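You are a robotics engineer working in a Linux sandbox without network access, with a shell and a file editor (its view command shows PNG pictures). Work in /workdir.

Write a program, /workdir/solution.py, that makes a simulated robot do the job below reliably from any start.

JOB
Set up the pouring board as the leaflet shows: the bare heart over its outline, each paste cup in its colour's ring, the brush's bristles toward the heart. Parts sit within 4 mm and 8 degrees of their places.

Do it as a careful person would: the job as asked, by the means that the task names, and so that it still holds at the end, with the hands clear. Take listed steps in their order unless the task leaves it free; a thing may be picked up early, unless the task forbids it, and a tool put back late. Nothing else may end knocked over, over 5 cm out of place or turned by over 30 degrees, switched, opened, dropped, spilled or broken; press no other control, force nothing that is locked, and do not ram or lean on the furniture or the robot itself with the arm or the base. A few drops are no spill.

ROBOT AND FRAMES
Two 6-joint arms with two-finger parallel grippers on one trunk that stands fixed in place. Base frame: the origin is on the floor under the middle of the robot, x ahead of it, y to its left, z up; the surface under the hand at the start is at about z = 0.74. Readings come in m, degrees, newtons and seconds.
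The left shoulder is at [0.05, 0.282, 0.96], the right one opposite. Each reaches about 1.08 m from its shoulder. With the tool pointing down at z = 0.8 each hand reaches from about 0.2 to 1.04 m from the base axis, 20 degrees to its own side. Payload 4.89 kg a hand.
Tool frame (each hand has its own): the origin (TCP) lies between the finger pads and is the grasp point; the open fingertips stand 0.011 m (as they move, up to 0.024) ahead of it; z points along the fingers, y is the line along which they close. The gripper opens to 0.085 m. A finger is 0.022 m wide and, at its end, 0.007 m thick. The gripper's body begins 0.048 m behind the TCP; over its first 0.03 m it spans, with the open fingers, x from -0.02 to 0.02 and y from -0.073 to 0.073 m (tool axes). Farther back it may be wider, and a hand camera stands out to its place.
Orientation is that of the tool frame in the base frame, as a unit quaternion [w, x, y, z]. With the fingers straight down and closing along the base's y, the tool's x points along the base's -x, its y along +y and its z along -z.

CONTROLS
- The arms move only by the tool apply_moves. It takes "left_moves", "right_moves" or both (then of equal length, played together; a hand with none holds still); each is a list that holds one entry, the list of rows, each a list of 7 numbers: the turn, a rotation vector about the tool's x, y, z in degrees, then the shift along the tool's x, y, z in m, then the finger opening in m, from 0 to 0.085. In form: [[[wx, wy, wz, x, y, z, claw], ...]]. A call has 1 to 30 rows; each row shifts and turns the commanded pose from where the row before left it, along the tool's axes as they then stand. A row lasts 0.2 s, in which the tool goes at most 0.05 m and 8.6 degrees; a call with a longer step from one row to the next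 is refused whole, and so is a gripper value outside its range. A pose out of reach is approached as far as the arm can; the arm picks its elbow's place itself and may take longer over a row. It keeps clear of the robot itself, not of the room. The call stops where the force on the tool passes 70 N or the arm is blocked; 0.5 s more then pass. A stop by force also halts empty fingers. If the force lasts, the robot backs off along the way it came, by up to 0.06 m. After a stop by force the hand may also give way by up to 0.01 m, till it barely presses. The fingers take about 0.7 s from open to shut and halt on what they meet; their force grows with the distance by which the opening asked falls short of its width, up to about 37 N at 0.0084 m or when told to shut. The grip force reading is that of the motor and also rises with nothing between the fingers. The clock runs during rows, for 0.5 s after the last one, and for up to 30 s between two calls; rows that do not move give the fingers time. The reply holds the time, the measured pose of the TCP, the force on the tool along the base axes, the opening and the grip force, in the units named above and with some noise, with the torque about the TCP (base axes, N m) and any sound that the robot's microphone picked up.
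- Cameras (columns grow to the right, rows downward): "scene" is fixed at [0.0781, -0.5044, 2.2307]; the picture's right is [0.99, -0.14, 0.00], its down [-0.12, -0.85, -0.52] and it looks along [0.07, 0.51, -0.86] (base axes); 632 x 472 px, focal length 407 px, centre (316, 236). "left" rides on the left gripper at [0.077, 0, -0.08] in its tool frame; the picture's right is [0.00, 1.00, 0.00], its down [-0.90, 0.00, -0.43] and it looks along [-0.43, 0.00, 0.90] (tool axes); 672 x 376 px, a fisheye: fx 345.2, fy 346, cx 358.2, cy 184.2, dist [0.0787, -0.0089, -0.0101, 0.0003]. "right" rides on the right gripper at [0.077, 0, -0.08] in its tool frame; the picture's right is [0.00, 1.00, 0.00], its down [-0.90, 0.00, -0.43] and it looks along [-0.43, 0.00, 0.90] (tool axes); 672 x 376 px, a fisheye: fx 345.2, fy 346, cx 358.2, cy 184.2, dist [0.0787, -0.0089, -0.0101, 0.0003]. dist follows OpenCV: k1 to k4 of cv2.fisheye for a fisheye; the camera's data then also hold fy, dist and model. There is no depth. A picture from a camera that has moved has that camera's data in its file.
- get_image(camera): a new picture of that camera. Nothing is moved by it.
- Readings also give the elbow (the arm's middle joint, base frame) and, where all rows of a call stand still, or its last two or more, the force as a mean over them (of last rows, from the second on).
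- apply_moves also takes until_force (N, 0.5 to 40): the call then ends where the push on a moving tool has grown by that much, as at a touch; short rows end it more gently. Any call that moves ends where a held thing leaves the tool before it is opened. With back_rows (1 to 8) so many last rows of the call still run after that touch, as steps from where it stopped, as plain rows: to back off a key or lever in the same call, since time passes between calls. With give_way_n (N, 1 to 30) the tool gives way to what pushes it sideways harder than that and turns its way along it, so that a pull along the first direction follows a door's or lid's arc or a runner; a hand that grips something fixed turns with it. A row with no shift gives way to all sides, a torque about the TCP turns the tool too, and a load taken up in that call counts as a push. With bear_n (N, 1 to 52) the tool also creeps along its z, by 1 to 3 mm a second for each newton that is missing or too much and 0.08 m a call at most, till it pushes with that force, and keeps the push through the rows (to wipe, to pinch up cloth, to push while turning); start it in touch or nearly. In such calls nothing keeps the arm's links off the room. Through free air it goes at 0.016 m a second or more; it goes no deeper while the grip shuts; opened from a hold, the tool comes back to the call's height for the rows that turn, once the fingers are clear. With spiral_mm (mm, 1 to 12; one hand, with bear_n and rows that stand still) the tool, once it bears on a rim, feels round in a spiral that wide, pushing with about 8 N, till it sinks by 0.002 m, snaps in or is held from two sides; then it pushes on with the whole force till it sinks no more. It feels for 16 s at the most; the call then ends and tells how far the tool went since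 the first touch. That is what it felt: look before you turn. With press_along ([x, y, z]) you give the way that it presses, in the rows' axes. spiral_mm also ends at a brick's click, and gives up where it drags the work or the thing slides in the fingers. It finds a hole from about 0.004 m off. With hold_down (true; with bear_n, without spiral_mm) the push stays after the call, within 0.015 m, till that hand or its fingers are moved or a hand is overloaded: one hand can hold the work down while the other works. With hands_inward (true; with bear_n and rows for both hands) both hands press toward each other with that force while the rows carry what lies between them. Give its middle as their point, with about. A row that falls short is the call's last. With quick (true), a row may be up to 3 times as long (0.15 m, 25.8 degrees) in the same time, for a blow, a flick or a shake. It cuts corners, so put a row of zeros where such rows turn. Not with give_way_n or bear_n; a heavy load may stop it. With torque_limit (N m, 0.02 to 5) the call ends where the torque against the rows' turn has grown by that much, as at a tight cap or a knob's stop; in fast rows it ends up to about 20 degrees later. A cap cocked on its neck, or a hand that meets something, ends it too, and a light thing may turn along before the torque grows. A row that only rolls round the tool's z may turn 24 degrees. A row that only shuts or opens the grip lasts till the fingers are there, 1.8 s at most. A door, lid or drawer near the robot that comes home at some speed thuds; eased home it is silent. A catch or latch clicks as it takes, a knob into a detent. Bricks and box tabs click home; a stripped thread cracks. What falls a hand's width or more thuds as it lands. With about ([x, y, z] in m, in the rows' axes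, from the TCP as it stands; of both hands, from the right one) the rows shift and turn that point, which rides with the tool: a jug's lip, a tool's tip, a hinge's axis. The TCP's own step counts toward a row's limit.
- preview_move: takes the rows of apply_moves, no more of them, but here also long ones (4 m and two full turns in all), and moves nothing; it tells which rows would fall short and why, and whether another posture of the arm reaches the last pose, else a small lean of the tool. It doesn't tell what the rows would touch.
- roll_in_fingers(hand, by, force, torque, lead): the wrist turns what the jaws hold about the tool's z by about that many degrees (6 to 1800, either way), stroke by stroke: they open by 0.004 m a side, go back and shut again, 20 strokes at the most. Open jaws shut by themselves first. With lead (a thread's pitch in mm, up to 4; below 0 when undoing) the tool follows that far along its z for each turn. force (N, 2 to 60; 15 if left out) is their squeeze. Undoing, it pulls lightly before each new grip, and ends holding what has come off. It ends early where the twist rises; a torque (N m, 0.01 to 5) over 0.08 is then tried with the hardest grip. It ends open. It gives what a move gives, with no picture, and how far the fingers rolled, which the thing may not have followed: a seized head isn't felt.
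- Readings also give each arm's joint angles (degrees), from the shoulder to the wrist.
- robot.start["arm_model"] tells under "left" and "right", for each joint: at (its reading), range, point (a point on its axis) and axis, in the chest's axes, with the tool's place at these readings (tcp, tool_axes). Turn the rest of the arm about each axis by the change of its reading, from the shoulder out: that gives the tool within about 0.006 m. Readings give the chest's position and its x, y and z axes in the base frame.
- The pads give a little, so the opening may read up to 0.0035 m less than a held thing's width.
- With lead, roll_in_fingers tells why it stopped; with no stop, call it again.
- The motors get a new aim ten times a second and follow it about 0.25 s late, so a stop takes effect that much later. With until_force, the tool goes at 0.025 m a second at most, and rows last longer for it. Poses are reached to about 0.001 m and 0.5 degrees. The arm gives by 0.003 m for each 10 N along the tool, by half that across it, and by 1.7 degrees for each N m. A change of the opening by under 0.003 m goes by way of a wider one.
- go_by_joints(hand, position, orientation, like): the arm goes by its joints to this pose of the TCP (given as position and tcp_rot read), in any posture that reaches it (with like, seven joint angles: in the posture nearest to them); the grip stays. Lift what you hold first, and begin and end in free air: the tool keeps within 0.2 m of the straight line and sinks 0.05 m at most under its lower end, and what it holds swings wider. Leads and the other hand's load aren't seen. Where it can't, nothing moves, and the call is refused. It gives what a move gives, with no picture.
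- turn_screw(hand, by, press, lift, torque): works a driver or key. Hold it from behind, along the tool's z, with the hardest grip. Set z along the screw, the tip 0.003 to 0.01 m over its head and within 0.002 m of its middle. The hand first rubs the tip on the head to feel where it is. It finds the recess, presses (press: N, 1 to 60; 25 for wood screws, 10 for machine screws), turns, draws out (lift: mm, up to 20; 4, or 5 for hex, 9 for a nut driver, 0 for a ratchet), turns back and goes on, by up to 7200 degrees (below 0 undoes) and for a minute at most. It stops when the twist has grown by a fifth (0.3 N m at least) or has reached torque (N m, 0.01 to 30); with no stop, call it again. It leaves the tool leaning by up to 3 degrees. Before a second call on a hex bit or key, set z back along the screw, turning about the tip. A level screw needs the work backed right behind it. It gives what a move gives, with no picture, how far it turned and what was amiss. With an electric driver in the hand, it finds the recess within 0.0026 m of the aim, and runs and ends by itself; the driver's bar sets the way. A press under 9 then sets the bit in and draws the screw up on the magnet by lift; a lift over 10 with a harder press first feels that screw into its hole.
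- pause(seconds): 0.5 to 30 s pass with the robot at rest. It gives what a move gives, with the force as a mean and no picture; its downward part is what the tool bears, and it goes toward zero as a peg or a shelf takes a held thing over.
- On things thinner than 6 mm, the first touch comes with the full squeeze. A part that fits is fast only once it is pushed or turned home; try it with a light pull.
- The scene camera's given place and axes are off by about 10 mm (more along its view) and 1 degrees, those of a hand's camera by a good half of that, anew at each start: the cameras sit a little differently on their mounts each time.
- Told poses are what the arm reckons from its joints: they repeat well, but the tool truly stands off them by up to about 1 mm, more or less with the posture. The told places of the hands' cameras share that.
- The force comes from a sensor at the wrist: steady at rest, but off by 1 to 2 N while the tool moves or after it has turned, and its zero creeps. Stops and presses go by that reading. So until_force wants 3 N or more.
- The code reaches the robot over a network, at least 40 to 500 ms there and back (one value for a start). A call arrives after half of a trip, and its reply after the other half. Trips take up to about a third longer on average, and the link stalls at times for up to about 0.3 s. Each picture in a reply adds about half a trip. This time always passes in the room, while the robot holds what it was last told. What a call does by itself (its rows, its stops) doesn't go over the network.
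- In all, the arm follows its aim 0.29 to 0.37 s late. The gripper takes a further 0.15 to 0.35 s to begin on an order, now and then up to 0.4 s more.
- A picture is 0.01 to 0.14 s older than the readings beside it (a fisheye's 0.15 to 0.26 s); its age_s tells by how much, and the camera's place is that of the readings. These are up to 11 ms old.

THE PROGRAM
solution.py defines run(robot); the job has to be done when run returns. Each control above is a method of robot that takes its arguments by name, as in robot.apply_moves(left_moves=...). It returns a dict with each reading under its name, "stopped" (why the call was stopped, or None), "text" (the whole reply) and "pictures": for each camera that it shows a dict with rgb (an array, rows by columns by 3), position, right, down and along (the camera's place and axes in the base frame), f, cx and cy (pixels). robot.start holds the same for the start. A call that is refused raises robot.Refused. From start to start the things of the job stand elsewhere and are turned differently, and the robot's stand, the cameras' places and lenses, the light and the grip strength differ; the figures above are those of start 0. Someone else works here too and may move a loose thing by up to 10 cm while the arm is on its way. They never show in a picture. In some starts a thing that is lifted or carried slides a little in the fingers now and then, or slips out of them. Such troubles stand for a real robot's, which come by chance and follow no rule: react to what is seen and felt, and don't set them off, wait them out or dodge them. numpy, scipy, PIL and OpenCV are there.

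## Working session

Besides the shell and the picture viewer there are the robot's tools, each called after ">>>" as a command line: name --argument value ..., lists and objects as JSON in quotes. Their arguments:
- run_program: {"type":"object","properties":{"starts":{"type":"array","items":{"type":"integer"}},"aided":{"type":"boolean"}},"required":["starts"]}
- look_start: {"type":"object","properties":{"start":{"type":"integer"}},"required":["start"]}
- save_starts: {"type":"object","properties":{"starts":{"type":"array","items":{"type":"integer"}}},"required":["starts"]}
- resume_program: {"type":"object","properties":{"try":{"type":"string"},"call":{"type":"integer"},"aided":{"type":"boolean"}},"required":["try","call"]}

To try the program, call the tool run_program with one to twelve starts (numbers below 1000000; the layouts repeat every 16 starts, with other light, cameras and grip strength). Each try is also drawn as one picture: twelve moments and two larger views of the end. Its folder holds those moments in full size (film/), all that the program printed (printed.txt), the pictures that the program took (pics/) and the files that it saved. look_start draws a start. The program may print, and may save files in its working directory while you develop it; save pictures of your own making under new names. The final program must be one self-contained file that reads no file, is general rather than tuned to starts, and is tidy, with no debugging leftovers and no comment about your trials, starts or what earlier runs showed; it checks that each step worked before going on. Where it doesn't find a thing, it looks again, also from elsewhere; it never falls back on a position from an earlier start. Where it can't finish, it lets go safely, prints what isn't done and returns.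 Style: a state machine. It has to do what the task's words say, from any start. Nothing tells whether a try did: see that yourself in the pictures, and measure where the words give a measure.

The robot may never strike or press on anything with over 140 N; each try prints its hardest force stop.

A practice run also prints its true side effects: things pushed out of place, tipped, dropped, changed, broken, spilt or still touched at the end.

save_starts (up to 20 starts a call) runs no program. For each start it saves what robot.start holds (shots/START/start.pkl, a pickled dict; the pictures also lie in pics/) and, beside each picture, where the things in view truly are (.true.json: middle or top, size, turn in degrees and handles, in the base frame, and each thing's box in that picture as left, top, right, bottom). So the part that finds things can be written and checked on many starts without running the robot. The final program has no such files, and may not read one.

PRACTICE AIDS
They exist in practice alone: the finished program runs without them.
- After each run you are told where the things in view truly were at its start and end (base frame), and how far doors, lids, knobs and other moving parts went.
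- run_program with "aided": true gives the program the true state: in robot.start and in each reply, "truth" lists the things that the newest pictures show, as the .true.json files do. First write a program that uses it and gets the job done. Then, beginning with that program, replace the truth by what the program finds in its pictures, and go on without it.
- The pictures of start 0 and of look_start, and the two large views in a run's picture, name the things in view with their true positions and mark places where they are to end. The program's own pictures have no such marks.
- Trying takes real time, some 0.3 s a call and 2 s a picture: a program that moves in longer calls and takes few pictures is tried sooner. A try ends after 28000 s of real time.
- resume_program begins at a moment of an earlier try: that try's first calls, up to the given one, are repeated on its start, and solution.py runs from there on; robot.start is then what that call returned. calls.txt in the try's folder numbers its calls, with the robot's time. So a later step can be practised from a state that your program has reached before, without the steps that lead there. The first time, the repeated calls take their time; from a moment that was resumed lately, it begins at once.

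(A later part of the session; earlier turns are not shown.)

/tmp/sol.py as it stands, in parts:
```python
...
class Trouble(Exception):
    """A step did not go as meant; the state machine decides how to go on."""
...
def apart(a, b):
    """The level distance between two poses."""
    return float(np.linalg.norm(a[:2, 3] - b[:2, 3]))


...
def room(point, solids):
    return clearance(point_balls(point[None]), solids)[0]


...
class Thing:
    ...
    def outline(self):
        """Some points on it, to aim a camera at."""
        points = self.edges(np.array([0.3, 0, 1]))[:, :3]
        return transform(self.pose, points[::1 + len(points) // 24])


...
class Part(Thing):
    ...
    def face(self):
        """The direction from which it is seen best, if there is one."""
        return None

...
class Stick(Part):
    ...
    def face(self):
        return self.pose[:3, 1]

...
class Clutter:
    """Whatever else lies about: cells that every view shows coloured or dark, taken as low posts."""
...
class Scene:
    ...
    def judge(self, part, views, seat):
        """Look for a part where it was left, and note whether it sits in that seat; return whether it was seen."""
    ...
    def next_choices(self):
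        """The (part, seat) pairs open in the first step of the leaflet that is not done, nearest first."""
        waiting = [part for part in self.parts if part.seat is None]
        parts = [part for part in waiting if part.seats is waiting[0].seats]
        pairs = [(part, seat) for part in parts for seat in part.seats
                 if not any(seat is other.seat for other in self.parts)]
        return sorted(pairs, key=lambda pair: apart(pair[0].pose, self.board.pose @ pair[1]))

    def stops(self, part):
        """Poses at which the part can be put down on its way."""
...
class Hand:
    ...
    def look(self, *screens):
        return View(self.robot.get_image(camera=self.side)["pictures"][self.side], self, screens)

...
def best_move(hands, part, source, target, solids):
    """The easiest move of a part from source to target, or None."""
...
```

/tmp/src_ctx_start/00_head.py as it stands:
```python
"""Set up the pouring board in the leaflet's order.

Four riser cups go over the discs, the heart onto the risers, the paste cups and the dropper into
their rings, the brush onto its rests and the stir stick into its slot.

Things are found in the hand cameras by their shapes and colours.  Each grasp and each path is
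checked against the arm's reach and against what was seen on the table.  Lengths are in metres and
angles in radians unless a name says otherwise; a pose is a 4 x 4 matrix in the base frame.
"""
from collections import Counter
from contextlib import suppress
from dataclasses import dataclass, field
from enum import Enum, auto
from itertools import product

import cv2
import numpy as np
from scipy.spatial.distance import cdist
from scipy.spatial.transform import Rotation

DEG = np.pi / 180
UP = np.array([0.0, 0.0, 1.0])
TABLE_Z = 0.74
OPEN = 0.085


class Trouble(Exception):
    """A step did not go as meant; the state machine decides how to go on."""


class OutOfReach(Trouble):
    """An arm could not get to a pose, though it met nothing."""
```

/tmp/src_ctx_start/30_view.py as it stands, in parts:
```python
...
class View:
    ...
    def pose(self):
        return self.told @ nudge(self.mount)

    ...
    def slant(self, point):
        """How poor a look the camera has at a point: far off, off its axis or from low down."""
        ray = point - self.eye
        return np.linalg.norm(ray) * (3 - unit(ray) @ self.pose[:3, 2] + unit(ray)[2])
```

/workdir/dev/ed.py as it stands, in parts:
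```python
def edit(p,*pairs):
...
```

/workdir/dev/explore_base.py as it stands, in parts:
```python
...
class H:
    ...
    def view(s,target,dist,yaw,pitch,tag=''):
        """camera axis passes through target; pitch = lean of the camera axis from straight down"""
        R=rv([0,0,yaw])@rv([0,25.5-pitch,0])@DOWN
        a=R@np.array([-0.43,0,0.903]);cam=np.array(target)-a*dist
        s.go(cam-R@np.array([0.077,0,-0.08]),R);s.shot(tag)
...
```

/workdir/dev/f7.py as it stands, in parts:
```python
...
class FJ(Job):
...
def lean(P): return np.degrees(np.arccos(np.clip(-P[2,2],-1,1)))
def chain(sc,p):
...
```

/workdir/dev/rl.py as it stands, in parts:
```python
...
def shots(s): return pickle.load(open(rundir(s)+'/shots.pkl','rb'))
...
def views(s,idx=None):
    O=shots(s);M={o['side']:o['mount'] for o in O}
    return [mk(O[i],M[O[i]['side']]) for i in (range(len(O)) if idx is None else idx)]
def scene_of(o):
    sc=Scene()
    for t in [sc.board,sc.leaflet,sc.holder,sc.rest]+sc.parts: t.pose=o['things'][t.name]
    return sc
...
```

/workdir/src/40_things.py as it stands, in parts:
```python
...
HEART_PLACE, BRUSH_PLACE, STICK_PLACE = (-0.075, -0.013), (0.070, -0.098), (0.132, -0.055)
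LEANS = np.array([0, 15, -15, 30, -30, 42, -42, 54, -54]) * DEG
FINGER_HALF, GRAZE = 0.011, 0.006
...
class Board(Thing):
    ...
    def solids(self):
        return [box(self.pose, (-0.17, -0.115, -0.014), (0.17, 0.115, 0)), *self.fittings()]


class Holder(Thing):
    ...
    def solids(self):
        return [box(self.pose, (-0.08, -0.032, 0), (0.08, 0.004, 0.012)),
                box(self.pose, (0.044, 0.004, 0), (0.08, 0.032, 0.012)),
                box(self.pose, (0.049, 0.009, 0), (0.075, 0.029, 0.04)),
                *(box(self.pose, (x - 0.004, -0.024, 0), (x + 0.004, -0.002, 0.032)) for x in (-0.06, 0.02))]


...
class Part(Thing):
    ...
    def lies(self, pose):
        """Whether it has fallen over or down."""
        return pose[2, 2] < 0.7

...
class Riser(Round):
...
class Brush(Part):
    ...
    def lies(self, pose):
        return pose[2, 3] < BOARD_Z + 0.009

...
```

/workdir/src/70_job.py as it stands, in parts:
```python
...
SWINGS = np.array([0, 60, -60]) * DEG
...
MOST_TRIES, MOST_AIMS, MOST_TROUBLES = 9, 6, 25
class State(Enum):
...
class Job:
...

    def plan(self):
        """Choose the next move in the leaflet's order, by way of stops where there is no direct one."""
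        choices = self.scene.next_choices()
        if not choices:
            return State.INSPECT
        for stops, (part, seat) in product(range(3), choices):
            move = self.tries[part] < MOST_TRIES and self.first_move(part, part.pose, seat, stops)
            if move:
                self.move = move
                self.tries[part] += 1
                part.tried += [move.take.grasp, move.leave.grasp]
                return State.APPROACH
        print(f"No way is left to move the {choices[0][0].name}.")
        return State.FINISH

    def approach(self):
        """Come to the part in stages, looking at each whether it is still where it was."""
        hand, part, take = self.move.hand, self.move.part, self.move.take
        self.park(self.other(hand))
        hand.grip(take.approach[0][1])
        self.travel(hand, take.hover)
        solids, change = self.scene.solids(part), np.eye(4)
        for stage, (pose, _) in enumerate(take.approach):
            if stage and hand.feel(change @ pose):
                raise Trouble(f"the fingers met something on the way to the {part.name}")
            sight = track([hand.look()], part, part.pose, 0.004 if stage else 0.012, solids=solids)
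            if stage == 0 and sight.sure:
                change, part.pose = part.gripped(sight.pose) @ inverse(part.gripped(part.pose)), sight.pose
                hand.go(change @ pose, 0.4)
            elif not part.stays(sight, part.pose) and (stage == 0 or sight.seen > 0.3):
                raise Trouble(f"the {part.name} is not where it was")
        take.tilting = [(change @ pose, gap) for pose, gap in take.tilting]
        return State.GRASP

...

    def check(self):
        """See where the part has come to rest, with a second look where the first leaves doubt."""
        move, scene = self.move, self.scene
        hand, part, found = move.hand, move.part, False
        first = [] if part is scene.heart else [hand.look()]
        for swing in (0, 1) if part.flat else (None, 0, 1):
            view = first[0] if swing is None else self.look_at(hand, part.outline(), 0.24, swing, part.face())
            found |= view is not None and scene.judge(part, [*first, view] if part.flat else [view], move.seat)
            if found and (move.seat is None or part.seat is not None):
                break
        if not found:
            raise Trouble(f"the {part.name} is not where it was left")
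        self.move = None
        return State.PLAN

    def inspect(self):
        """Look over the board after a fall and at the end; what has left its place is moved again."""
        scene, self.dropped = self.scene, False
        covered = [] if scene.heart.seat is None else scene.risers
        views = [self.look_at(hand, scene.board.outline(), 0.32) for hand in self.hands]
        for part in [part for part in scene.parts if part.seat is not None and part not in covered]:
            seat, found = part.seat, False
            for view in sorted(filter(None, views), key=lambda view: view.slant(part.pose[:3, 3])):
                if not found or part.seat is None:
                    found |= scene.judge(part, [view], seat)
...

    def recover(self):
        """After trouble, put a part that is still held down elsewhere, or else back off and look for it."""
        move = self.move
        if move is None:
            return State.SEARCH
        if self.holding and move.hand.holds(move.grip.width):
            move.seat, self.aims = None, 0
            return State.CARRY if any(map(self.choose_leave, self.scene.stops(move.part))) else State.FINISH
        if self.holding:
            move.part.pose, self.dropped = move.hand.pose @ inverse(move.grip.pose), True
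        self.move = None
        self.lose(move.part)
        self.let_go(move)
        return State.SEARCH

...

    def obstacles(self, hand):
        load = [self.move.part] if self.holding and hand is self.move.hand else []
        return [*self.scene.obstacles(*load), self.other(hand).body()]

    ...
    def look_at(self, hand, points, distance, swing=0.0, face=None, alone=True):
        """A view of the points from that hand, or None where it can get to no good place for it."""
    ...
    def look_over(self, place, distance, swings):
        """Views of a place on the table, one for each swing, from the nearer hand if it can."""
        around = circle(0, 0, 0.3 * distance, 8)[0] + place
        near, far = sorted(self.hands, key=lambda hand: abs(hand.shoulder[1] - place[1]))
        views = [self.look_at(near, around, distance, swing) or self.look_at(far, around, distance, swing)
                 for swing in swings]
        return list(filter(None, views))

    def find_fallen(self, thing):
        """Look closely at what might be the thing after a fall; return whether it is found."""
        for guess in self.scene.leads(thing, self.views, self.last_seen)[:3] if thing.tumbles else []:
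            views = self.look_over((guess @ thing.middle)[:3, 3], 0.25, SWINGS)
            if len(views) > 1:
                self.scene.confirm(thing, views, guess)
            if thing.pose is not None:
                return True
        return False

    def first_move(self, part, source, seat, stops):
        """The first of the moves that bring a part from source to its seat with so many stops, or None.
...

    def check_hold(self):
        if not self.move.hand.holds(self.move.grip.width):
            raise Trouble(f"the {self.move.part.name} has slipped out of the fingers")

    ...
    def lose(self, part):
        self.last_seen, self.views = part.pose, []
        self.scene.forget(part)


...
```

```bash
cd /workdir; cat > /tmp/e1.py <<'EOF'
import sys; sys.path.insert(0,'dev')
from ed import edit
edit('00_head.py',("from itertools import product","from itertools import chain, product"))
edit('40_things.py',("42, -42, 54, -54])","42, -42, 54, -54, 60])"))
edit('70_job.py',
(("""    def plan(self):""","""    def approach(self):"""),
'''    def plan(self):
        """Choose the next move in the leaflet's order: a direct one, one to a stop, or one that makes room."""
        choices = self.scene.next_choices()
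        if not choices:
            return State.INSPECT
        hopeful = [(part, seat) for part, seat in choices if self.tries[part] < MOST_TRIES]
        moves = chain((self.first_move(part, part.pose, seat, stops) for stops in range(3) for part, seat in hopeful),
                      (self.clearing_move(part, seat) for part, seat in hopeful))
        self.move = move = next(filter(None, moves), None)
        if move is None:
            print(f"No way is left to move the {choices[0][0].name}.")
            return State.FINISH
        self.tries[move.part] += 1
        move.part.tried += [move.take.grasp, move.leave.grasp]
        return State.APPROACH

'''),
("""    def check_hold(self):""",'''    def clearing_move(self, part, seat):
        """A move that takes another waiting part out of this one's way, or None."""
        def frees(other, pose):
            was, other.pose = other.pose, pose
            way = any(self.first_move(part, part.pose, seat, stops) for stops in range(2))
            other.pose = was
            return way

        scene = self.scene
        others = [other for other in scene.parts if isinstance(other, Round) and other.seat is None
                  and other is not part and self.tries[other] < MOST_TRIES]
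        for other in sorted(others, key=lambda other: apart(other.pose, part.pose)):
            for stop in scene.stops(other) if frees(other, None) else []:
                if not other.lies(stop) and frees(other, stop):
                    if move := best_move(self.hands, other, other.pose, stop, scene.obstacles(other)):
                        return move
        return None

    def check_hold(self):'''))
EOF
cat dev/ed.py; python /tmp/e1.py; sed -n '/def plan/,/def grasp/p' src/70_job.py | head -24; cd dev; cat > f17.py <<'EOF'
from f7 import *
O=shots('026_start121');o=O[-1];sc=scene_of(o);sc.clutter=Clutter(views('026_start121',range(16)),scene_of(O[16]).solids())
for q,s in zip(sc.risers,Riser.seats): q.seat=s
sc.heart.seat=sc.heart.seats[0]
j=FJ(sc)
for n in range(7):
    t=time.process_time();s=j.plan();m=j.move
    if not m: break
    print(s,m.part.name,m.hand.side,lean(m.take.grasp).round(),m.target[:3,3],m.seat is not None,f'{time.process_time()-t:.0f}s');m.part.pose=m.target;m.part.seat=m.seat
EOF
python f17.py
```

```text
def edit(p,*pairs):
    p='/workdir/src/'+p if '/' not in p else p
    t=open(p).read()
    for a,b in pairs:
        if isinstance(a,tuple):
            i=t.index(a[0]);j=t.index(a[1],i) if a[1] else len(t);t=t[:i]+b+t[j:]
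        else:
            assert a in t,a
            t=t.replace(a,b)
    open(p,'w').write(t)
    def plan(self):
        """Choose the next move in the leaflet's order: a direct one, one to a stop, or one that makes room."""
        choices = self.scene.next_choices()
        if not choices:
            return State.INSPECT
        hopeful = [(part, seat) for part, seat in choices if self.tries[part] < MOST_TRIES]
        moves = chain((self.first_move(part, part.pose, seat, stops) for stops in range(3) for part, seat in hopeful),
                      (self.clearing_move(part, seat) for part, seat in hopeful))
        self.move = move = next(filter(None, moves), None)
        if move is None:
            print(f"No way is left to move the {choices[0][0].name}.")
            return State.FINISH
        self.tries[move.part] += 1
        move.part.tried += [move.take.grasp, move.leave.grasp]
        return State.APPROACH

    def approach(self):
        """Come to the part in stages, looking at each whether it is still where it was."""
        hand, part, take = self.move.hand, self.move.part, self.move.take
        self.park(self.other(hand))
        hand.grip(take.approach[0][1])
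        self.travel(hand, take.hover)
        solids, change = self.scene.solids(part), np.eye(4)
        for stage, (pose, _) in enumerate(take.approach):
State.APPROACH dropper right 0.0 [ 0.58  -0.048  0.74 ] False 3s
State.APPROACH silver paste cup right 54.0 [0.779 0.098 0.754] True 0s
State.APPROACH gold paste cup left 0.0 [0.851 0.028 0.754] True 1s
State.APPROACH red paste cup left 15.0 [0.851 0.098 0.754] True 1s
State.APPROACH dropper left 0.0 [0.779 0.028 0.754] True 2s
State.APPROACH brush left 0.0 [0.678 0.09  0.77 ] True 0s
State.APPROACH stir stick left 0.0 [0.721 0.028 0.754] True 0s
```

```bash
cd /workdir/dev; grep -H "not where it was'" ../runs/*/log.txt | cut -c9-140 | head -40; cat > mv.py <<'EOF'
# things that moved without the robot touching them
from rl import *
import os
for d in sorted(glob.glob('/workdir/runs/'+sys.argv[1])):
    if not os.path.exists(d+'/shots.pkl'): continue
    O=shots(os.path.basename(d));last={};ev=[]
    for i,o in enumerate(O):
        for t in o['truth'] or []:
            n=t['name']
            if 'centre' not in t or any(k in n for k in('riser','puzzle','mailer')): continue
            c=np.array(t['centre'])
            if n in last and np.linalg.norm(c-last[n])>0.006 and abs(c[2]-last[n][2])<0.002 and (any(k in n for k in('board','holder','leaflet','paperw','pendant')) or o['tag'].startswith(('approach','search'))): ev.append(f"{n}@{i}[{o['tag']}] {np.linalg.norm(c-last[n]):.3f}")
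            last[n]=c
    if ev: print(os.path.basename(d),ev)
EOF
python mv.py '0[12]*' | cut -c1-260
```

```text
011_start22/log.txt:!! approach c50 v18 Trouble('the riser cup 3 is not where it was') 0.91/1.00/1.0mm/0.0 0.11/1.00/15.7mm/0.0 err 
012_start32/log.txt:!! approach c184 v45 Trouble('the silver paste cup is not where it was') 0.49/1.00/3.3mm/0.0 0.03/1.00/10.8mm/0.
012_start32/log.txt:!! approach c199 v50 Trouble('the silver paste cup is not where it was') 0.75/1.00/3.8mm/0.0 0.64/1.00/2.0mm/0.0
012_start32/log.txt:!! approach c213 v55 Trouble('the silver paste cup is not where it was') 0.75/1.00/2.7mm/0.0 0.63/1.00/3.4mm/0.0
012_start32/log.txt:!! approach c227 v60 Trouble('the silver paste cup is not where it was') 0.75/1.00/2.5mm/0.0 0.66/1.00/2.0mm/0.0
012_start32/log.txt:!! approach c241 v65 Trouble('the silver paste cup is not where it was') 0.78/1.00/2.6mm/0.0 0.67/1.00/3.1mm/0.0
012_start32/log.txt:!! approach c255 v70 Trouble('the silver paste cup is not where it was') 0.76/1.00/2.4mm/0.0 0.69/1.00/3.1mm/0.0
012_start32/log.txt:!! approach c269 v75 Trouble('the silver paste cup is not where it was') 0.74/1.00/3.3mm/0.0 0.70/1.00/2.2mm/0.0
012_start33/log.txt:!! approach c259 v59 Trouble('the red paste cup is not where it was') 0.96/1.00/0.5mm/0.0 0.07/1.00/9.8mm/0.0 er
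012_start36/log.txt:!! approach c221 v55 Trouble('the gold paste cup is not where it was') 0.98/1.00/0.9mm/0.0 0.01/1.00/5.9mm/0.0 e
012_start37/log.txt:!! approach c48 v18 Trouble('the riser cup 2 is not where it was') 0.84/1.00/0.5mm/0.0 0.10/1.00/10.4mm/0.0 err 
012_start37/log.txt:!! approach c108 v32 Trouble('the riser cup 1 is not where it was') 0.21/1.00/10.7mm/0.0 err [ 0.3 -1.1  0. ] ti
012_start37/log.txt:!! approach c122 v35 Trouble('the riser cup 1 is not where it was') 0.25/1.00/14.6mm/0.0 err [-0.1 -1.9  0. ] ti
012_start37/log.txt:!! approach c136 v38 Trouble('the riser cup 1 is not where it was') 0.19/1.00/9.7mm/0.0 err [-0.2 -2.   0. ] til
012_start37/log.txt:!! approach c149 v41 Trouble('the riser cup 1 is not where it was') 0.27/1.00/8.9mm/0.0 err [-0.1 -1.9  0. ] til
012_start37/log.txt:!! approach c163 v44 Trouble('the riser cup 1 is not where it was') 0.23/1.00/9.4mm/0.0 err [-0.  -2.1  0. ] til
012_start37/log.txt:!! approach c203 v54 Trouble('the riser cup 4 is not where it was') 0.84/1.00/0.5mm/0.0 0.69/1.00/0.2mm/0.0 0.22
012_start37/log.txt:!! approach c222 v59 Trouble('the riser cup 4 is not where it was') 0.86/1.00/1.0mm/0.0 0.69/1.00/0.5mm/0.0 0.24
013_start41/log.txt:!! approach c178 v43 Trouble('the silver paste cup is not where it was') 0.73/1.00/1.1mm/0.0 0.92/1.00/5.0mm/0.0
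013_start41/log.txt:!! approach c218 v52 Trouble('the gold paste cup is not where it was') 0.00/1.00/0.0mm/0.0 err [ 32.8 -68.1   0.
013_start42/log.txt:!! approach c289 v69 Trouble('the dropper is not where it was') 0.41/1.00/5.5mm/0.0 err [ 52.2 -49.3  33. ] tilt
013_start43/log.txt:!! approach c178 v44 Trouble('the silver paste cup is not where it was') 0.89/1.00/0.6mm/0.0 0.13/1.00/10.3mm/0.
013_start45/log.txt:!! approach c298 v70 Trouble('the dropper is not where it was') 0.39/1.00/5.4mm/0.0 err [-155.3  226.9   47. ] t
013_start47/log.txt:!! approach c192 v46 Trouble('the silver paste cup is not where it was') 0.93/1.00/0.4mm/0.0 0.18/1.00/8.0mm/0.0
013_start47/log.txt:!! approach c253 v61 Trouble('the red paste cup is not where it was') 0.96/1.00/4.9mm/0.0 0.66/1.00/0.5mm/0.0 0.
013_start47/log.txt:!! approach c268 v65 Trouble('the red paste cup is not where it was') 0.95/1.00/2.9mm/0.0 0.76/1.00/9.5mm/0.0 er
013_start47/log.txt:!! approach c285 v70 Trouble('the red paste cup is not where it was') 0.94/1.00/3.5mm/0.0 0.81/1.00/1.0mm/0.0 0.
013_start47/log.txt:!! approach c302 v75 Trouble('the red paste cup is not where it was') 0.92/1.00/3.7mm/0.0 0.73/1.00/1.7mm/0.0 0.
015_start65/log.txt:!! approach c51 v18 Trouble('the riser cup 2 is not where it was') 0.88/1.00/0.8mm/0.0 0.12/1.00/12.3mm/0.0 err 
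015_start72/log.txt:!! approach c116 v33 Trouble('the riser cup 3 is not where it was') 0.90/1.00/1.4mm/0.0 0.09/1.00/10.5mm/0.0 err
017_start83/log.txt:!! approach c51 v18 Trouble('the riser cup 1 is not where it was') 0.82/1.00/0.4mm/0.0 0.02/1.00/4.0mm/0.0 err [
017_start90/log.txt:!! approach c48 v18 Trouble('the riser cup 1 is not where it was') 0.87/1.00/0.9mm/0.0 0.08/1.00/10.9mm/0.0 err 
017_start94/log.txt:!! approach c50 v18 Trouble('the riser cup 1 is not where it was') 0.84/1.00/0.9mm/0.0 0.12/1.00/15.3mm/0.0 err 
017_start95/log.txt:!! approach c77 v23 Trouble('the riser cup 1 is not where it was') 0.81/1.00/0.6mm/0.0 0.12/1.00/9.9mm/0.0 err [
018_start102/log.txt:!! approach c140 v42 Trouble('the silver paste cup is not where it was') 0.97/1.00/1.2mm/0.0 0.07/1.00/10.3mm/0
018_start103/log.txt:!! approach c173 v49 Trouble('the gold paste cup is not where it was') 0.93/1.00/2.8mm/0.0 0.94/1.00/0.5mm/0.0 
018_start103/log.txt:!! approach c188 v54 Trouble('the gold paste cup is not where it was') 0.94/1.00/2.8mm/0.0 0.91/1.00/1.1mm/0.0 
018_start103/log.txt:!! approach c203 v59 Trouble('the gold paste cup is not where it was') 0.92/1.00/3.2mm/0.0 0.89/1.00/1.4mm/0.0 
018_start103/log.txt:!! approach c218 v64 Trouble('the gold paste cup is not where it was') 0.92/1.00/3.1mm/0.0 0.90/1.00/1.0mm/0.0 
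018_start103/log.txt:!! approach c233 v69 Trouble('the gold paste cup is not where it was') 0.91/1.00/3.3mm/0.0 0.91/1.00/0.7mm/0.0 
012_start32 ['silver paste cup@44[approach silver paste cup] 0.086']
012_start33 ['red paste cup@58[approach red paste cup] 0.055', 'red paste cup@64[search ] 0.145']
012_start36 ['gold paste cup@54[approach gold paste cup] 0.062']
013_start41 ['gold paste cup@51[approach gold paste cup] 0.076']
013_start43 ['silver paste cup@43[approach silver paste cup] 0.060']
013_start47 ['silver paste cup@45[approach silver paste cup] 0.089']
014_start58 ['gold paste cup@49[search ] 0.156']
015_start72 ['gold paste cup@53[search ] 0.021']
018_start102 ['silver paste cup@41[approach silver paste cup] 0.057']
019_start106 ['gold paste cup@109[search ] 0.058']
019_start107 ['red paste cup@79[search ] 0.013']
019_start109 ['red paste cup@67[approach red paste cup] 0.065', 'red paste cup@73[search ] 0.065', 'upright stir stick@134[search ] 0.016', 'upright stir stick@152[search ] 0.016', 'upright stir stick@161[search ] 0.007', 'upright stir stick@170[search ] 0.047
021_start111 ['silver paste cup@79[search ] 0.021', 'upright stir stick@164[search ] 0.028']
021_start112 ['silver paste cup@68[approach silver paste cup] 0.081', 'silver paste cup@74[search ] 0.129', 'red paste cup@91[search ] 0.307', 'upright stir stick@113[search ] 0.007']
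026_start121 ['silver paste cup@44[search ] 0.014', 'silver paste cup@51[search ] 0.009']
```

```bash
cd /workdir; grep -n "^plan\|^search\|^inspect\|seat False" runs/026_start124/log.txt | cut -c1-200; echo; grep -h -B4 "seat False" runs/026*/log.txt | cut -c1-190 | head -50
```

```text
3:search c39 v16 t87 cpu27 16 views 
4:plan c39 v16 t87 cpu1 riser cup 2 left lean 0,0 cost 0.3  from [0.903 0.193 0.74 ]
10:plan c61 v21 t149 cpu1 riser cup 1 left lean 15,15 cost 0.6  from [0.925 0.015 0.74 ]
16:plan c83 v26 t184 cpu1 riser cup 4 left lean 0,0 cost 0.3  from [0.89  0.292 0.74 ]
22:plan c105 v31 t220 cpu1 riser cup 3 right lean 0,0 cost 0.4  from [ 0.896 -0.098  0.74 ]
28:plan c129 v36 t266 cpu2 heart left lean 54,66 cost 3.5  from [0.854 0.43  0.775]
34:plan c165 v41 t348 cpu2 silver paste cup right lean 0,0 cost 0.3  from [ 0.719 -0.199  0.74 ]
40:plan c189 v46 t391 cpu2 gold paste cup left lean 0,0 cost 0.3  from [ 0.737 -0.06   0.74 ]
46:plan c213 v51 t436 cpu1 red paste cup right lean 15,15 cost 0.6  from [ 0.895 -0.207  0.74 ]
52:plan c238 v56 t482 cpu0 dropper right lean 30,30 cost 1.3  from [ 1.053 -0.173  0.74 ]
58:plan c260 v61 t519 cpu0 brush left lean 0,0 cost 2.7  from [0.614 0.437 0.768]
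64:plan c285 v66 t570 cpu0 stir stick left lean 0,0 cost 0.6  from [0.599 0.351 0.752]
70:plan c319 v73 t631 cpu0 
71:inspect c330 v75 t658 cpu1  B[-0.5 -0.3] 0.98/0.93/1.1mm/0.0 B[0.5 0.4] 0.96/0.93/0.7mm/0.0 B[0.5 0.4] 0.96/0.60/0.5mm/0.0 B[0.4 0.4] 0.94/0.93/0.8mm/0.0 B[0.4 0.4] 0.76/1.00/0.3mm/0.0 B[-0.5 -0.3]
72:plan c330 v75 t658 cpu0 stir stick left lean 0,0 cost 0.5  from [0.79  0.132 0.754]
78:  check c364 v83 t726 cpu1 err [ 0.4  0.9 -0.2] tilt 4.3/4 yaw -179.5 seat False off 3.8 B[-0.6  0.4] 0.94(0.90)/0.66/0.8mm/4.2 B[-0.6  0.4] 0.95(0.94)/0.66/0.1mm/0.1
79:plan c364 v83 t726 cpu0 stir stick left lean 30,30 cost 1.3  from [0.789 0.133 0.754]
86:plan c396 v90 t784 cpu0 
87:inspect c408 v92 t812 cpu1  B[-0.2 -0.1] 0.98/0.93/0.4mm/0.0 B[0.2 0.5] 0.97/0.93/0.4mm/0.0 B[0.2 0.4] 0.94/0.51/0.4mm/0.0 B[0.2 0.4] 0.93/0.93/0.5mm/0.0 B[0.2 0.4] 0.78/1.00/0.3mm/0.0 B[-0.1 -0.1]
88:plan c408 v92 t812 cpu0 stir stick left lean 42,42 cost 1.4  from [0.79  0.132 0.754]
95:plan c442 v99 t883 cpu0 
96:inspect c452 v101 t909 cpu1  B[-0.1 -0.1] 0.98/0.93/0.2mm/0.0 B[0.2 0.7] 0.98/0.93/0.3mm/0.0 B[0.2 0.7] 0.94/0.47/0.1mm/0.0 B[0.3 0.7] 0.93/0.93/0.1mm/0.0 B[0.3 0.7] 0.78/1.00/0.1mm/0.0 B[-0.1 -0.1

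  approach c145 v39 t312 cpu0 err [-0.6  0.3  0.5] tilt 0.0/0 yaw 0.4 0.97/0.79/1.0mm/0.5 0.97/0.84/0.8mm/0.6 0.97/0.73/0.7mm/0.2
  grasp c148 v39 t319 cpu0 gap 0.0067
  aim c153 v39 t339 cpu0 err [-179.7 -331.5   70.4] tilt 16.0/0 yaw 95.7
  set_down c160 v39 t353 cpu0  feel False [ 0.   0.1 -0.2]
  check c168 v41 t373 cpu1 err [-1.   0.2  0.5] tilt 0.0/0 yaw -0.0 seat False off 8.3 B[ 0.2 -0.2] 0.98/0.96/8.7mm/0.4 B[-0.3 -0.2] 0.94/1.00/0.5mm/0.1
--
  grasp c342 v78 t679 cpu0 gap 0.0019
  aim c348 v80 t694 cpu1 err [ 0.1  0.6 -0.3] tilt 2.3/2 yaw 0.0 B[-0.3  0.2] 0.98(0.95)/0.46/1.4mm/2.6
   STOP stopped in row 2 (left hand): it sank and bears again, or is held from two sides; the commanded pose is now the measured one [0.0007, 0.0028, -0.0285] | chest position: [0.0001, 0.0,
  set_down c357 v80 t714 cpu0  feel True [ 0.2 -0.5 28.1] feel True [ 1.1  2.1 -0.6]
  check c364 v83 t726 cpu1 err [ 0.4  0.9 -0.2] tilt 4.3/4 yaw -179.5 seat False off 3.8 B[-0.6  0.4] 0.94(0.90)/0.66/0.8mm/4.2 B[-0.6  0.4] 0.95(0.94)/0.66/0.1mm/0.1
```

```bash
cd /workdir; sed -n 64,97p runs/026_start124/log.txt | cut -c1-330 | sed 's/it sank and bears.*//'; grep -l "seat False off 8.3" runs/026*/log.txt; grep -B6 -A7 "seat False off 8.3" runs/026*/log.txt -h | cut -c1-200; echo; for f in runs/026*/log.txt; do grep -A6 "^plan.*stir" $f | grep "set_down\|check" | cut -c1-150; done
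```

```text
plan c285 v66 t570 cpu0 stir stick left lean 0,0 cost 0.6  from [0.599 0.351 0.752]
  approach c294 v69 t582 cpu0 err [-0.5 -0.6 -0.1] tilt 3.3/2 yaw 0.2 0.95/0.84/0.4mm/1.1 0.95/0.83/0.5mm/0.3 0.96/0.83/0.3mm/1.7
  grasp c296 v69 t585 cpu0 gap 0.0019
  aim c307 v71 t609 cpu1 err [0.7 0.3 0.2] tilt 1.6/2 yaw 179.5 B[0.2 0.7] 0.96(0.92)/0.45/0.8mm/1.4
  set_down c314 v71 t622 cpu0  feel True [ 0.4 -0.3  0.6]
  check c319 v73 t631 cpu1 err [ 1.1  1.  -0.1] tilt 2.7/2 yaw -179.4 seat True off 2.5 B[0.4 0.8] 0.97(0.96)/0.74/0.4mm/2.7
plan c319 v73 t631 cpu0 
inspect c330 v75 t658 cpu1  B[-0.5 -0.3] 0.98/0.93/1.1mm/0.0 B[0.5 0.4] 0.96/0.93/0.7mm/0.0 B[0.5 0.4] 0.96/0.60/0.5mm/0.0 B[0.4 0.4] 0.94/0.93/0.8mm/0.0 B[0.4 0.4] 0.76/1.00/0.3mm/0.0 B[-0.5 -0.3] 0.79/0.89/1.6mm/0.4 B[0.4 0.4] 0.85/0.55/0.7mm/4.7 B[-0.5 -0.3] 0.78/0.25/0.4mm/3.5
plan c330 v75 t658 cpu0 stir stick left lean 0,0 cost 0.5  from [0.79  0.132 0.754]
  approach c340 v78 t676 cpu0 err [-1.7 -0.3 -0. ] tilt 0.4/2 yaw -179.5 0.84/0.66/0.7mm/3.7 0.97/0.66/0.1mm/4.8 0.99/0.80/0.4mm/2.4
  grasp c342 v78 t679 cpu0 gap 0.0019
  aim c348 v80 t694 cpu1 err [ 0.1  0.6 -0.3] tilt 2.3/2 yaw 0.0 B[-0.3  0.2] 0.98(0.95)/0.46/1.4mm/2.6
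   STOP stopped in row 2 (left hand): 
  set_down c357 v80 t714 cpu0  feel True [ 0.2 -0.5 28.1] feel True [ 1.1  2.1 -0.6]
  check c364 v83 t726 cpu1 err [ 0.4  0.9 -0.2] tilt 4.3/4 yaw -179.5 seat False off 3.8 B[-0.6  0.4] 0.94(0.90)/0.66/0.8mm/4.2 B[-0.6  0.4] 0.95(0.94)/0.66/0.1mm/0.1
plan c364 v83 t726 cpu0 stir stick left lean 30,30 cost 1.3  from [0.789 0.133 0.754]
  approach c373 v86 t739 cpu0 err [-1.1  0.7 -0.1] tilt 3.0/4 yaw -179.5 1.00/0.66/0.0mm/1.4 1.00/0.66/0.3mm/0.2 1.00/0.66/0.3mm/0.4
  grasp c375 v86 t742 cpu0 gap 0.0019
  aim c382 v88 t758 cpu1 err [-0.1  1.3 -0.1] tilt 3.8/4 yaw 179.8 B[0.1 1. ] 0.98(0.97)/0.59/1.0mm/3.9
   STOP stopped in row 2 (left hand): 
  set_down c391 v88 t776 cpu0  feel True [ 0.3 -0.6 27.9] feel True [0.6 1.1 0. ]
  check c396 v90 t784 cpu1 err [ 0.7  1.7 -0.1] tilt 3.8/4 yaw 179.5 seat True off 3.3 B[0.3 1.1] 0.87(0.79)/0.66/0.5mm/3.8
plan c396 v90 t784 cpu0 
inspect c408 v92 t812 cpu1  B[-0.2 -0.1] 0.98/0.93/0.4mm/0.0 B[0.2 0.5] 0.97/0.93/0.4mm/0.0 B[0.2 0.4] 0.94/0.51/0.4mm/0.0 B[0.2 0.4] 0.93/0.93/0.5mm/0.0 B[0.2 0.4] 0.78/1.00/0.3mm/0.0 B[-0.1 -0.1] 0.79/0.88/0.4mm/0.1 B[0.2 0.4] 0.85/0.58/1.0mm/6.2 B[-0.1 -0.1] 0.80/0.23/0.5mm/3.3
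plan c408 v92 t812 cpu0 stir stick left lean 42,42 cost 1.4  from [0.79  0.132 0.754]
  approach c418 v95 t831 cpu0 err [-4.2 -0.4 -0. ] tilt 0.8/4 yaw 179.4 0.97/0.67/0.7mm/2.0 0.99/0.66/0.4mm/0.7 0.98/0.66/1.5mm/3.8
  grasp c420 v95 t834 cpu0 gap 0.0019
  aim c427 v97 t850 cpu1 err [ 0.3  1.1 -0.9] tilt 3.4/4 yaw -0.9 B[-0.3  0.1] 0.97(0.97)/0.38/0.8mm/3.4
   STOP stopped in row 2 (left hand): 
  set_down c436 v97 t871 cpu0  feel True [-0.  -0.  27.2] feel True [-0.1  2.2 -1.1]
  check c442 v99 t883 cpu1 err [ 0.3  0.4 -0.1] tilt 2.8/2 yaw 179.5 seat True off 2.8 B[-0.3  0.5] 0.93(0.89)/0.66/0.7mm/2.8
plan c442 v99 t883 cpu0 
inspect c452 v101 t909 cpu1  B[-0.1 -0.1] 0.98/0.93/0.2mm/0.0 B[0.2 0.7] 0.98/0.93/0.3mm/0.0 B[0.2 0.7] 0.94/0.47/0.1mm/0.0 B[0.3 0.7] 0.93/0.93/0.1mm/0.0 B[0.3 0.7] 0.78/1.00/0.1mm/0.0 B[-0.1 -0.1] 0.80/0.88/0.1mm/0.0 B[0.3 0.7] 0.89/0.50/0.4mm/2.8
  finish c454 v101 t915 cpu0 
runs/026_start119/log.txt
  check c133 v36 t281 cpu0 err [-0.4  0.7  0. ] tilt 0.0/0 seat True off 0.5 B[0.3 0.5] 0.83/1.00/0.5mm/0.0
plan c133 v36 t281 cpu2 heart left lean 60,66 cost 3.8  from [0.864 0.44  0.775]
  approach c145 v39 t312 cpu0 err [-0.6  0.3  0.5] tilt 0.0/0 yaw 0.4 0.97/0.79/1.0mm/0.5 0.97/0.84/0.8mm/0.6 0.97/0.73/0.7mm/0.2
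  grasp c148 v39 t319 cpu0 gap 0.0067
  aim c153 v39 t339 cpu0 err [-179.7 -331.5   70.4] tilt 16.0/0 yaw 95.7
  set_down c160 v39 t353 cpu0  feel False [ 0.   0.1 -0.2]
  check c168 v41 t373 cpu1 err [-1.   0.2  0.5] tilt 0.0/0 yaw -0.0 seat False off 8.3 B[ 0.2 -0.2] 0.98/0.96/8.7mm/0.4 B[-0.3 -0.2] 0.94/1.00/0.5mm/0.1
plan c168 v41 t373 cpu2 heart right lean 66,66 cost 2.2  from [0.684 0.112 0.797]
  approach c179 v44 t400 cpu0 err [-0.1  0.   0.5] tilt 0.0/0 yaw -0.5 0.93/0.83/0.9mm/0.5 0.75/0.82/0.8mm/0.5 0.76/0.80/1.0mm/0.0
  grasp c182 v44 t407 cpu0 gap 0.0067
  aim c188 v45 t420 cpu0 err [-0.1  0.4  0.1] tilt 15.9/16 yaw 0.3 B[0.8 0.1] 0.95/0.93/4.8mm/0.9
  set_down c195 v45 t433 cpu0  feel False [0.4 0.  0.5]
  check c199 v46 t441 cpu0 err [0.2 0.7 0.5] tilt 0.0/0 yaw -0.1 seat True off 0.9 B[ 0.9 -0.1] 0.97/1.00/0.9mm/0.6
plan c199 v46 t441 cpu1 silver paste cup right lean 15,15 cost 0.4  from [ 0.892 -0.148  0.74 ]

  set_down c313 v71 t681 cpu0  feel True [ 1.1  0.3 28.5] feel True [0.9 0.  0.4]
  check c318 v73 t690 cpu1 err [-1.4 -0.4 -0.1] tilt 3.3/3 yaw -0.2 seat True off 2.8 B[-0.1 -0. ] 0.96(0.95)/0.66/0.5mm/3.3
  set_down c314 v71 t624 cpu0  feel True [ 0.8 -0.   1.1]
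  check c319 v73 t634 cpu1 err [-0.9  0.  -0. ] tilt 1.1/2 yaw 0.1 seat True off 2.2 B[-0.4 -0.1] 0.85(0.82)/0.66/1.2mm/1.1
  set_down c334 v77 t678 cpu0  feel True [0.1 0.5 0.1]
  check c339 v79 t687 cpu1 err [-1.2  0.5 -0.1] tilt 3.0/3 yaw 0.2 seat True off 2.4 B[-0.4 -0.3] 0.71(0.48)/0.66/0.7mm/3.0
  set_down c312 v71 t693 cpu0  feel True [0.2 0.3 0.1]
  check c317 v73 t703 cpu1 err [-0.6  0.2 -0. ] tilt 2.1/2 yaw -0.9 seat True off 1.8 B[-0.1 -0.5] 0.88(0.77)/0.66/0.7mm/2.1
  set_down c316 v73 t683 cpu0  feel True [-0.1 -0.1  0.2]
  check c321 v75 t692 cpu1 err [-0.9 -0.2 -0.1] tilt 2.7/3 yaw -0.7 seat True off 2.0 B[-0.7 -0.6] 0.98(0.97)/0.73/1.0mm/2.7
  set_down c344 v76 t712 cpu0  feel True [-0.1 -0.7  0.8]
  check c349 v78 t720 cpu1 err [-0.2 -0.1 -0. ] tilt 1.5/1 yaw 179.7 seat True off 1.7 B[-0.8  0.1] 0.85(0.82)/0.66/0.2mm/1.5
  set_down c304 v71 t589 cpu0  feel True [ 0.4 -0.3  0.5]
  check c309 v73 t597 cpu1 err [ 1.1 -1.3 -0.1] tilt 2.9/3 yaw -0.3 seat True off 2.6 B[ 0.  -0.3] 0.96(0.95)/0.73/0.3mm/2.9
  set_down c312 v71 t618 cpu0  feel True [ 0.3 -0.8 -0.4]
  check c317 v73 t626 cpu1 err [-1.   0.5 -0.1] tilt 2.5/2 yaw -1.0 seat True off 1.8 B[ 0.5 -0.2] 0.72(0.55)/0.73/1.0mm/2.5
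  set_down c305 v71 t621 cpu0  feel True [ 0.6 -0.1  0.2]
  check c310 v73 t631 cpu1 err [-0.1 -0.4 -0.1] tilt 2.6/3 yaw 0.1 seat True off 2.8 B[-0.3 -0.2] 0.92(0.86)/0.66/0.6mm/2.6
  set_down c314 v71 t622 cpu0  feel True [ 0.4 -0.3  0.6]
  check c319 v73 t631 cpu1 err [ 1.1  1.  -0.1] tilt 2.7/2 yaw -179.4 seat True off 2.5 B[0.4 0.8] 0.97(0.96)/0.74/0.4mm/2.7
  set_down c357 v80 t714 cpu0  feel True [ 0.2 -0.5 28.1] feel True [ 1.1  2.1 -0.6]
  check c364 v83 t726 cpu1 err [ 0.4  0.9 -0.2] tilt 4.3/4 yaw -179.5 seat False off 3.8 B[-0.6  0.4] 0.94(0.90)/0.66/0.8mm/4.2 B[-0.6  0.4] 0.95(0.94
  set_down c391 v88 t776 cpu0  feel True [ 0.3 -0.6 27.9] feel True [0.6 1.1 0. ]
  check c396 v90 t784 cpu1 err [ 0.7  1.7 -0.1] tilt 3.8/4 yaw 179.5 seat True off 3.3 B[0.3 1.1] 0.87(0.79)/0.66/0.5mm/3.8
  set_down c436 v97 t871 cpu0  feel True [-0.  -0.  27.2] feel True [-0.1  2.2 -1.1]
  check c442 v99 t883 cpu1 err [ 0.3  0.4 -0.1] tilt 2.8/2 yaw 179.5 seat True off 2.8 B[-0.3  0.5] 0.93(0.89)/0.66/0.7mm/2.8
  set_down c335 v76 t767 cpu0  feel True [0.5 0.8 0.1]
  check c340 v78 t777 cpu1 err [ 0.5 -0.1 -0.1] tilt 2.6/2 yaw -0.4 seat True off 2.0 B[-0.  -0.4] 0.98(0.98)/0.73/0.6mm/2.6
```

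```bash
cd /workdir; cat > /tmp/e1.py <<'EOF'
import sys; sys.path.insert(0,'dev')
from ed import edit
edit('70_job.py',
(("""    def check(self):""","""    def recover(self):"""),
'''    def check(self):
        """See where the part has come to rest."""
        hand, part = self.move.hand, self.move.part
        if not self.examine(hand, part, self.move.seat, [] if part is self.scene.heart else [hand.look()]):
            raise Trouble(f"the {part.name} is not where it was left")
        self.move = None
        return State.PLAN

    def inspect(self):
        """Look over the board after a fall and at the end; what has left its place is moved again."""
        scene, self.dropped = self.scene, False
        covered = [] if scene.heart.seat is None else scene.risers
        views = list(filter(None, [self.look_at(hand, scene.board.outline(), 0.32) for hand in self.hands]))
        for part in [part for part in scene.parts if part.seat is not None and part not in covered]:
            place = part.pose[:3, 3]
            views.sort(key=lambda view: view.slant(place))
            if not self.examine(self.nearer_first(place)[0], part, part.seat, views):
                print(f"INSPECT: the {part.name} is not to be seen in its place")
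                self.tries[part] += 1
                self.lose(part)
                return State.SEARCH if self.tries[part] <= MOST_TRIES else State.FINISH
        return State.PLAN if scene.next_choices() else State.FINISH

'''),
("""    def obstacles(self, hand):""",'''    def nearer_first(self, place):
        return sorted(self.hands, key=lambda hand: abs(hand.shoulder[1] - place[1]))

    def obstacles(self, hand):'''),
("near, far = sorted(self.hands, key=lambda hand: abs(hand.shoulder[1] - place[1]))","near, far = self.nearer_first(place)"),
("""    def find_fallen(self, thing):""",'''    def examine(self, hand, part, seat, views):
        """Judge a part by the views, then by closer ones while doubt is left; return whether it was seen.

        One of the views can bear out that a flat part still sits, but is not enough to show that it does.
        """
        singles = [] if part.flat and part.seat is None else [[view] for view in views]
        partner = views[:1] if part.flat else []
        closer = (self.look_at(hand, part.outline(), 0.24, swing, part.face()) for swing in SWINGS[:2])
        found = False
        for chosen in chain(singles, ([*partner, view] for view in closer if view)):
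            found |= self.scene.judge(part, chosen, seat)
            if found and (seat is None or part.seat is not None):
                break
        return found

    def find_fallen(self, thing):'''))
EOF
python /tmp/e1.py; cat src/30_view.py; awk 'length>120{print FILENAME": "FNR": "length}' src/*.py
```

```text
# ---------------------------------------------------------------------------------------------
# Pictures
# ---------------------------------------------------------------------------------------------

def nudge(values):
    """The pose of a shift followed by a rotation vector."""
    return shift(*values[:3]) @ turn(*values[3:])


def colour_channels(rgb):
    """Lightness, red less blue and red less green, balanced so that the table is (1, 0, 0)."""
    image = cv2.GaussianBlur(rgb.astype(np.float32), (0, 0), 0.7)
    pixels = image[::4, ::4].reshape(-1, 3)
    high, low = pixels.max(1), pixels.min(1)
    plain = pixels[(low > 0.66 * high) & (low > np.percentile(low, 40))]
    image /= np.median(plain, axis=0) if len(plain) > 100 else np.percentile(high, 70)
    light = image.mean(2)
    around = cv2.GaussianBlur(light, (0, 0), 4) + 0.15
    tints = [cv2.GaussianBlur(image[..., 0] - image[..., k], (0, 0), 0.6) / around for k in (2, 1)]
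    return np.dstack([light, *tints])


class View:
    """A picture of a hand's fisheye camera, with the hand as it stood; screens are solids then in its way."""

    def __init__(self, picture, hand, screens=()):
        self.mount, self.screens = hand.mount, screens
        self.told = shift(*picture["position"])
        axes = np.array([picture["right"], picture["down"], picture["along"]]).T
        self.told[:3, :3] = Rotation.from_matrix(axes).as_matrix()
        self.focal = np.array([picture["f"], picture["fy"]])
        self.centre = np.array([picture["cx"], picture["cy"]])
        self.lens = np.append(picture["dist"][::-1], 1.0)
        self.channels = colour_channels(picture["rgb"])
        self.lowest = picture["rgb"].min(2)
        self.free = self.beside_balls(placed_balls(hand.pose[None], gripper_balls(hand.gap))[0])

    @property
    def pose(self):
        return self.told @ nudge(self.mount)

    @property
    def eye(self):
        return self.pose[:3, 3]

    def project(self, points):
        pose = self.pose
        local = (points - pose[:3, 3]) @ pose[:3, :3]
        radius = np.hypot(local[..., 0], local[..., 1]) + 1e-12
        angle = np.minimum(np.arctan2(radius, local[..., 2]), 1.2)
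        scale = angle * np.polyval(self.lens, angle ** 2) / radius
        return local[..., :2] * scale[..., None] * self.focal + self.centre

    def beside_balls(self, balls):
        """Ones where the picture is not covered by the balls."""
        free = np.ones(self.channels.shape[:2], np.float32)
        ranges = np.linalg.norm(balls[:, :3] - self.eye, axis=1)
        ahead = (balls[:, :3] - self.eye) @ self.pose[:3, 2] > np.maximum(balls[:, 3], 0.3 * ranges)
        for ball, distance in zip(balls[ahead], ranges[ahead]):
            radius = 1.1 * self.focal[0] * np.arcsin(ball[3] / distance) + 3
            cv2.circle(free, self.project(ball[:3]).round().astype(int).tolist(), int(radius), 0, -1)
        return free

    @staticmethod
    def sample(image, pixels):
        """The image at an array of pixels with two leading axes; zero outside."""
        return cv2.remap(image, pixels.astype(np.float32), None, cv2.INTER_LINEAR)

    def shows(self, pixels):
        return self.sample(self.free, pixels) > 0.99

    def burnt_out(self, lines):
        """Which lines of pixels are plain white from end to end."""
        return (self.sample(self.lowest, lines) > 246).mean(1) > 0.9

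    def unhidden(self, points, solids):
        return in_sight(self.eye, points, [*solids, *self.screens])

    def sees(self, point, solids=()):
        return bool(self.shows(self.project(point[None, None])).all() and self.unhidden(point[None], solids).all())

    def slant(self, point):
        """How poor a look the camera has at a point: far off, off its axis or from low down."""
        ray = point - self.eye
        return np.linalg.norm(ray) * (3 - unit(ray) @ self.pose[:3, 2] + unit(ray)[2])
src/60_plan.py: 142: 124
```

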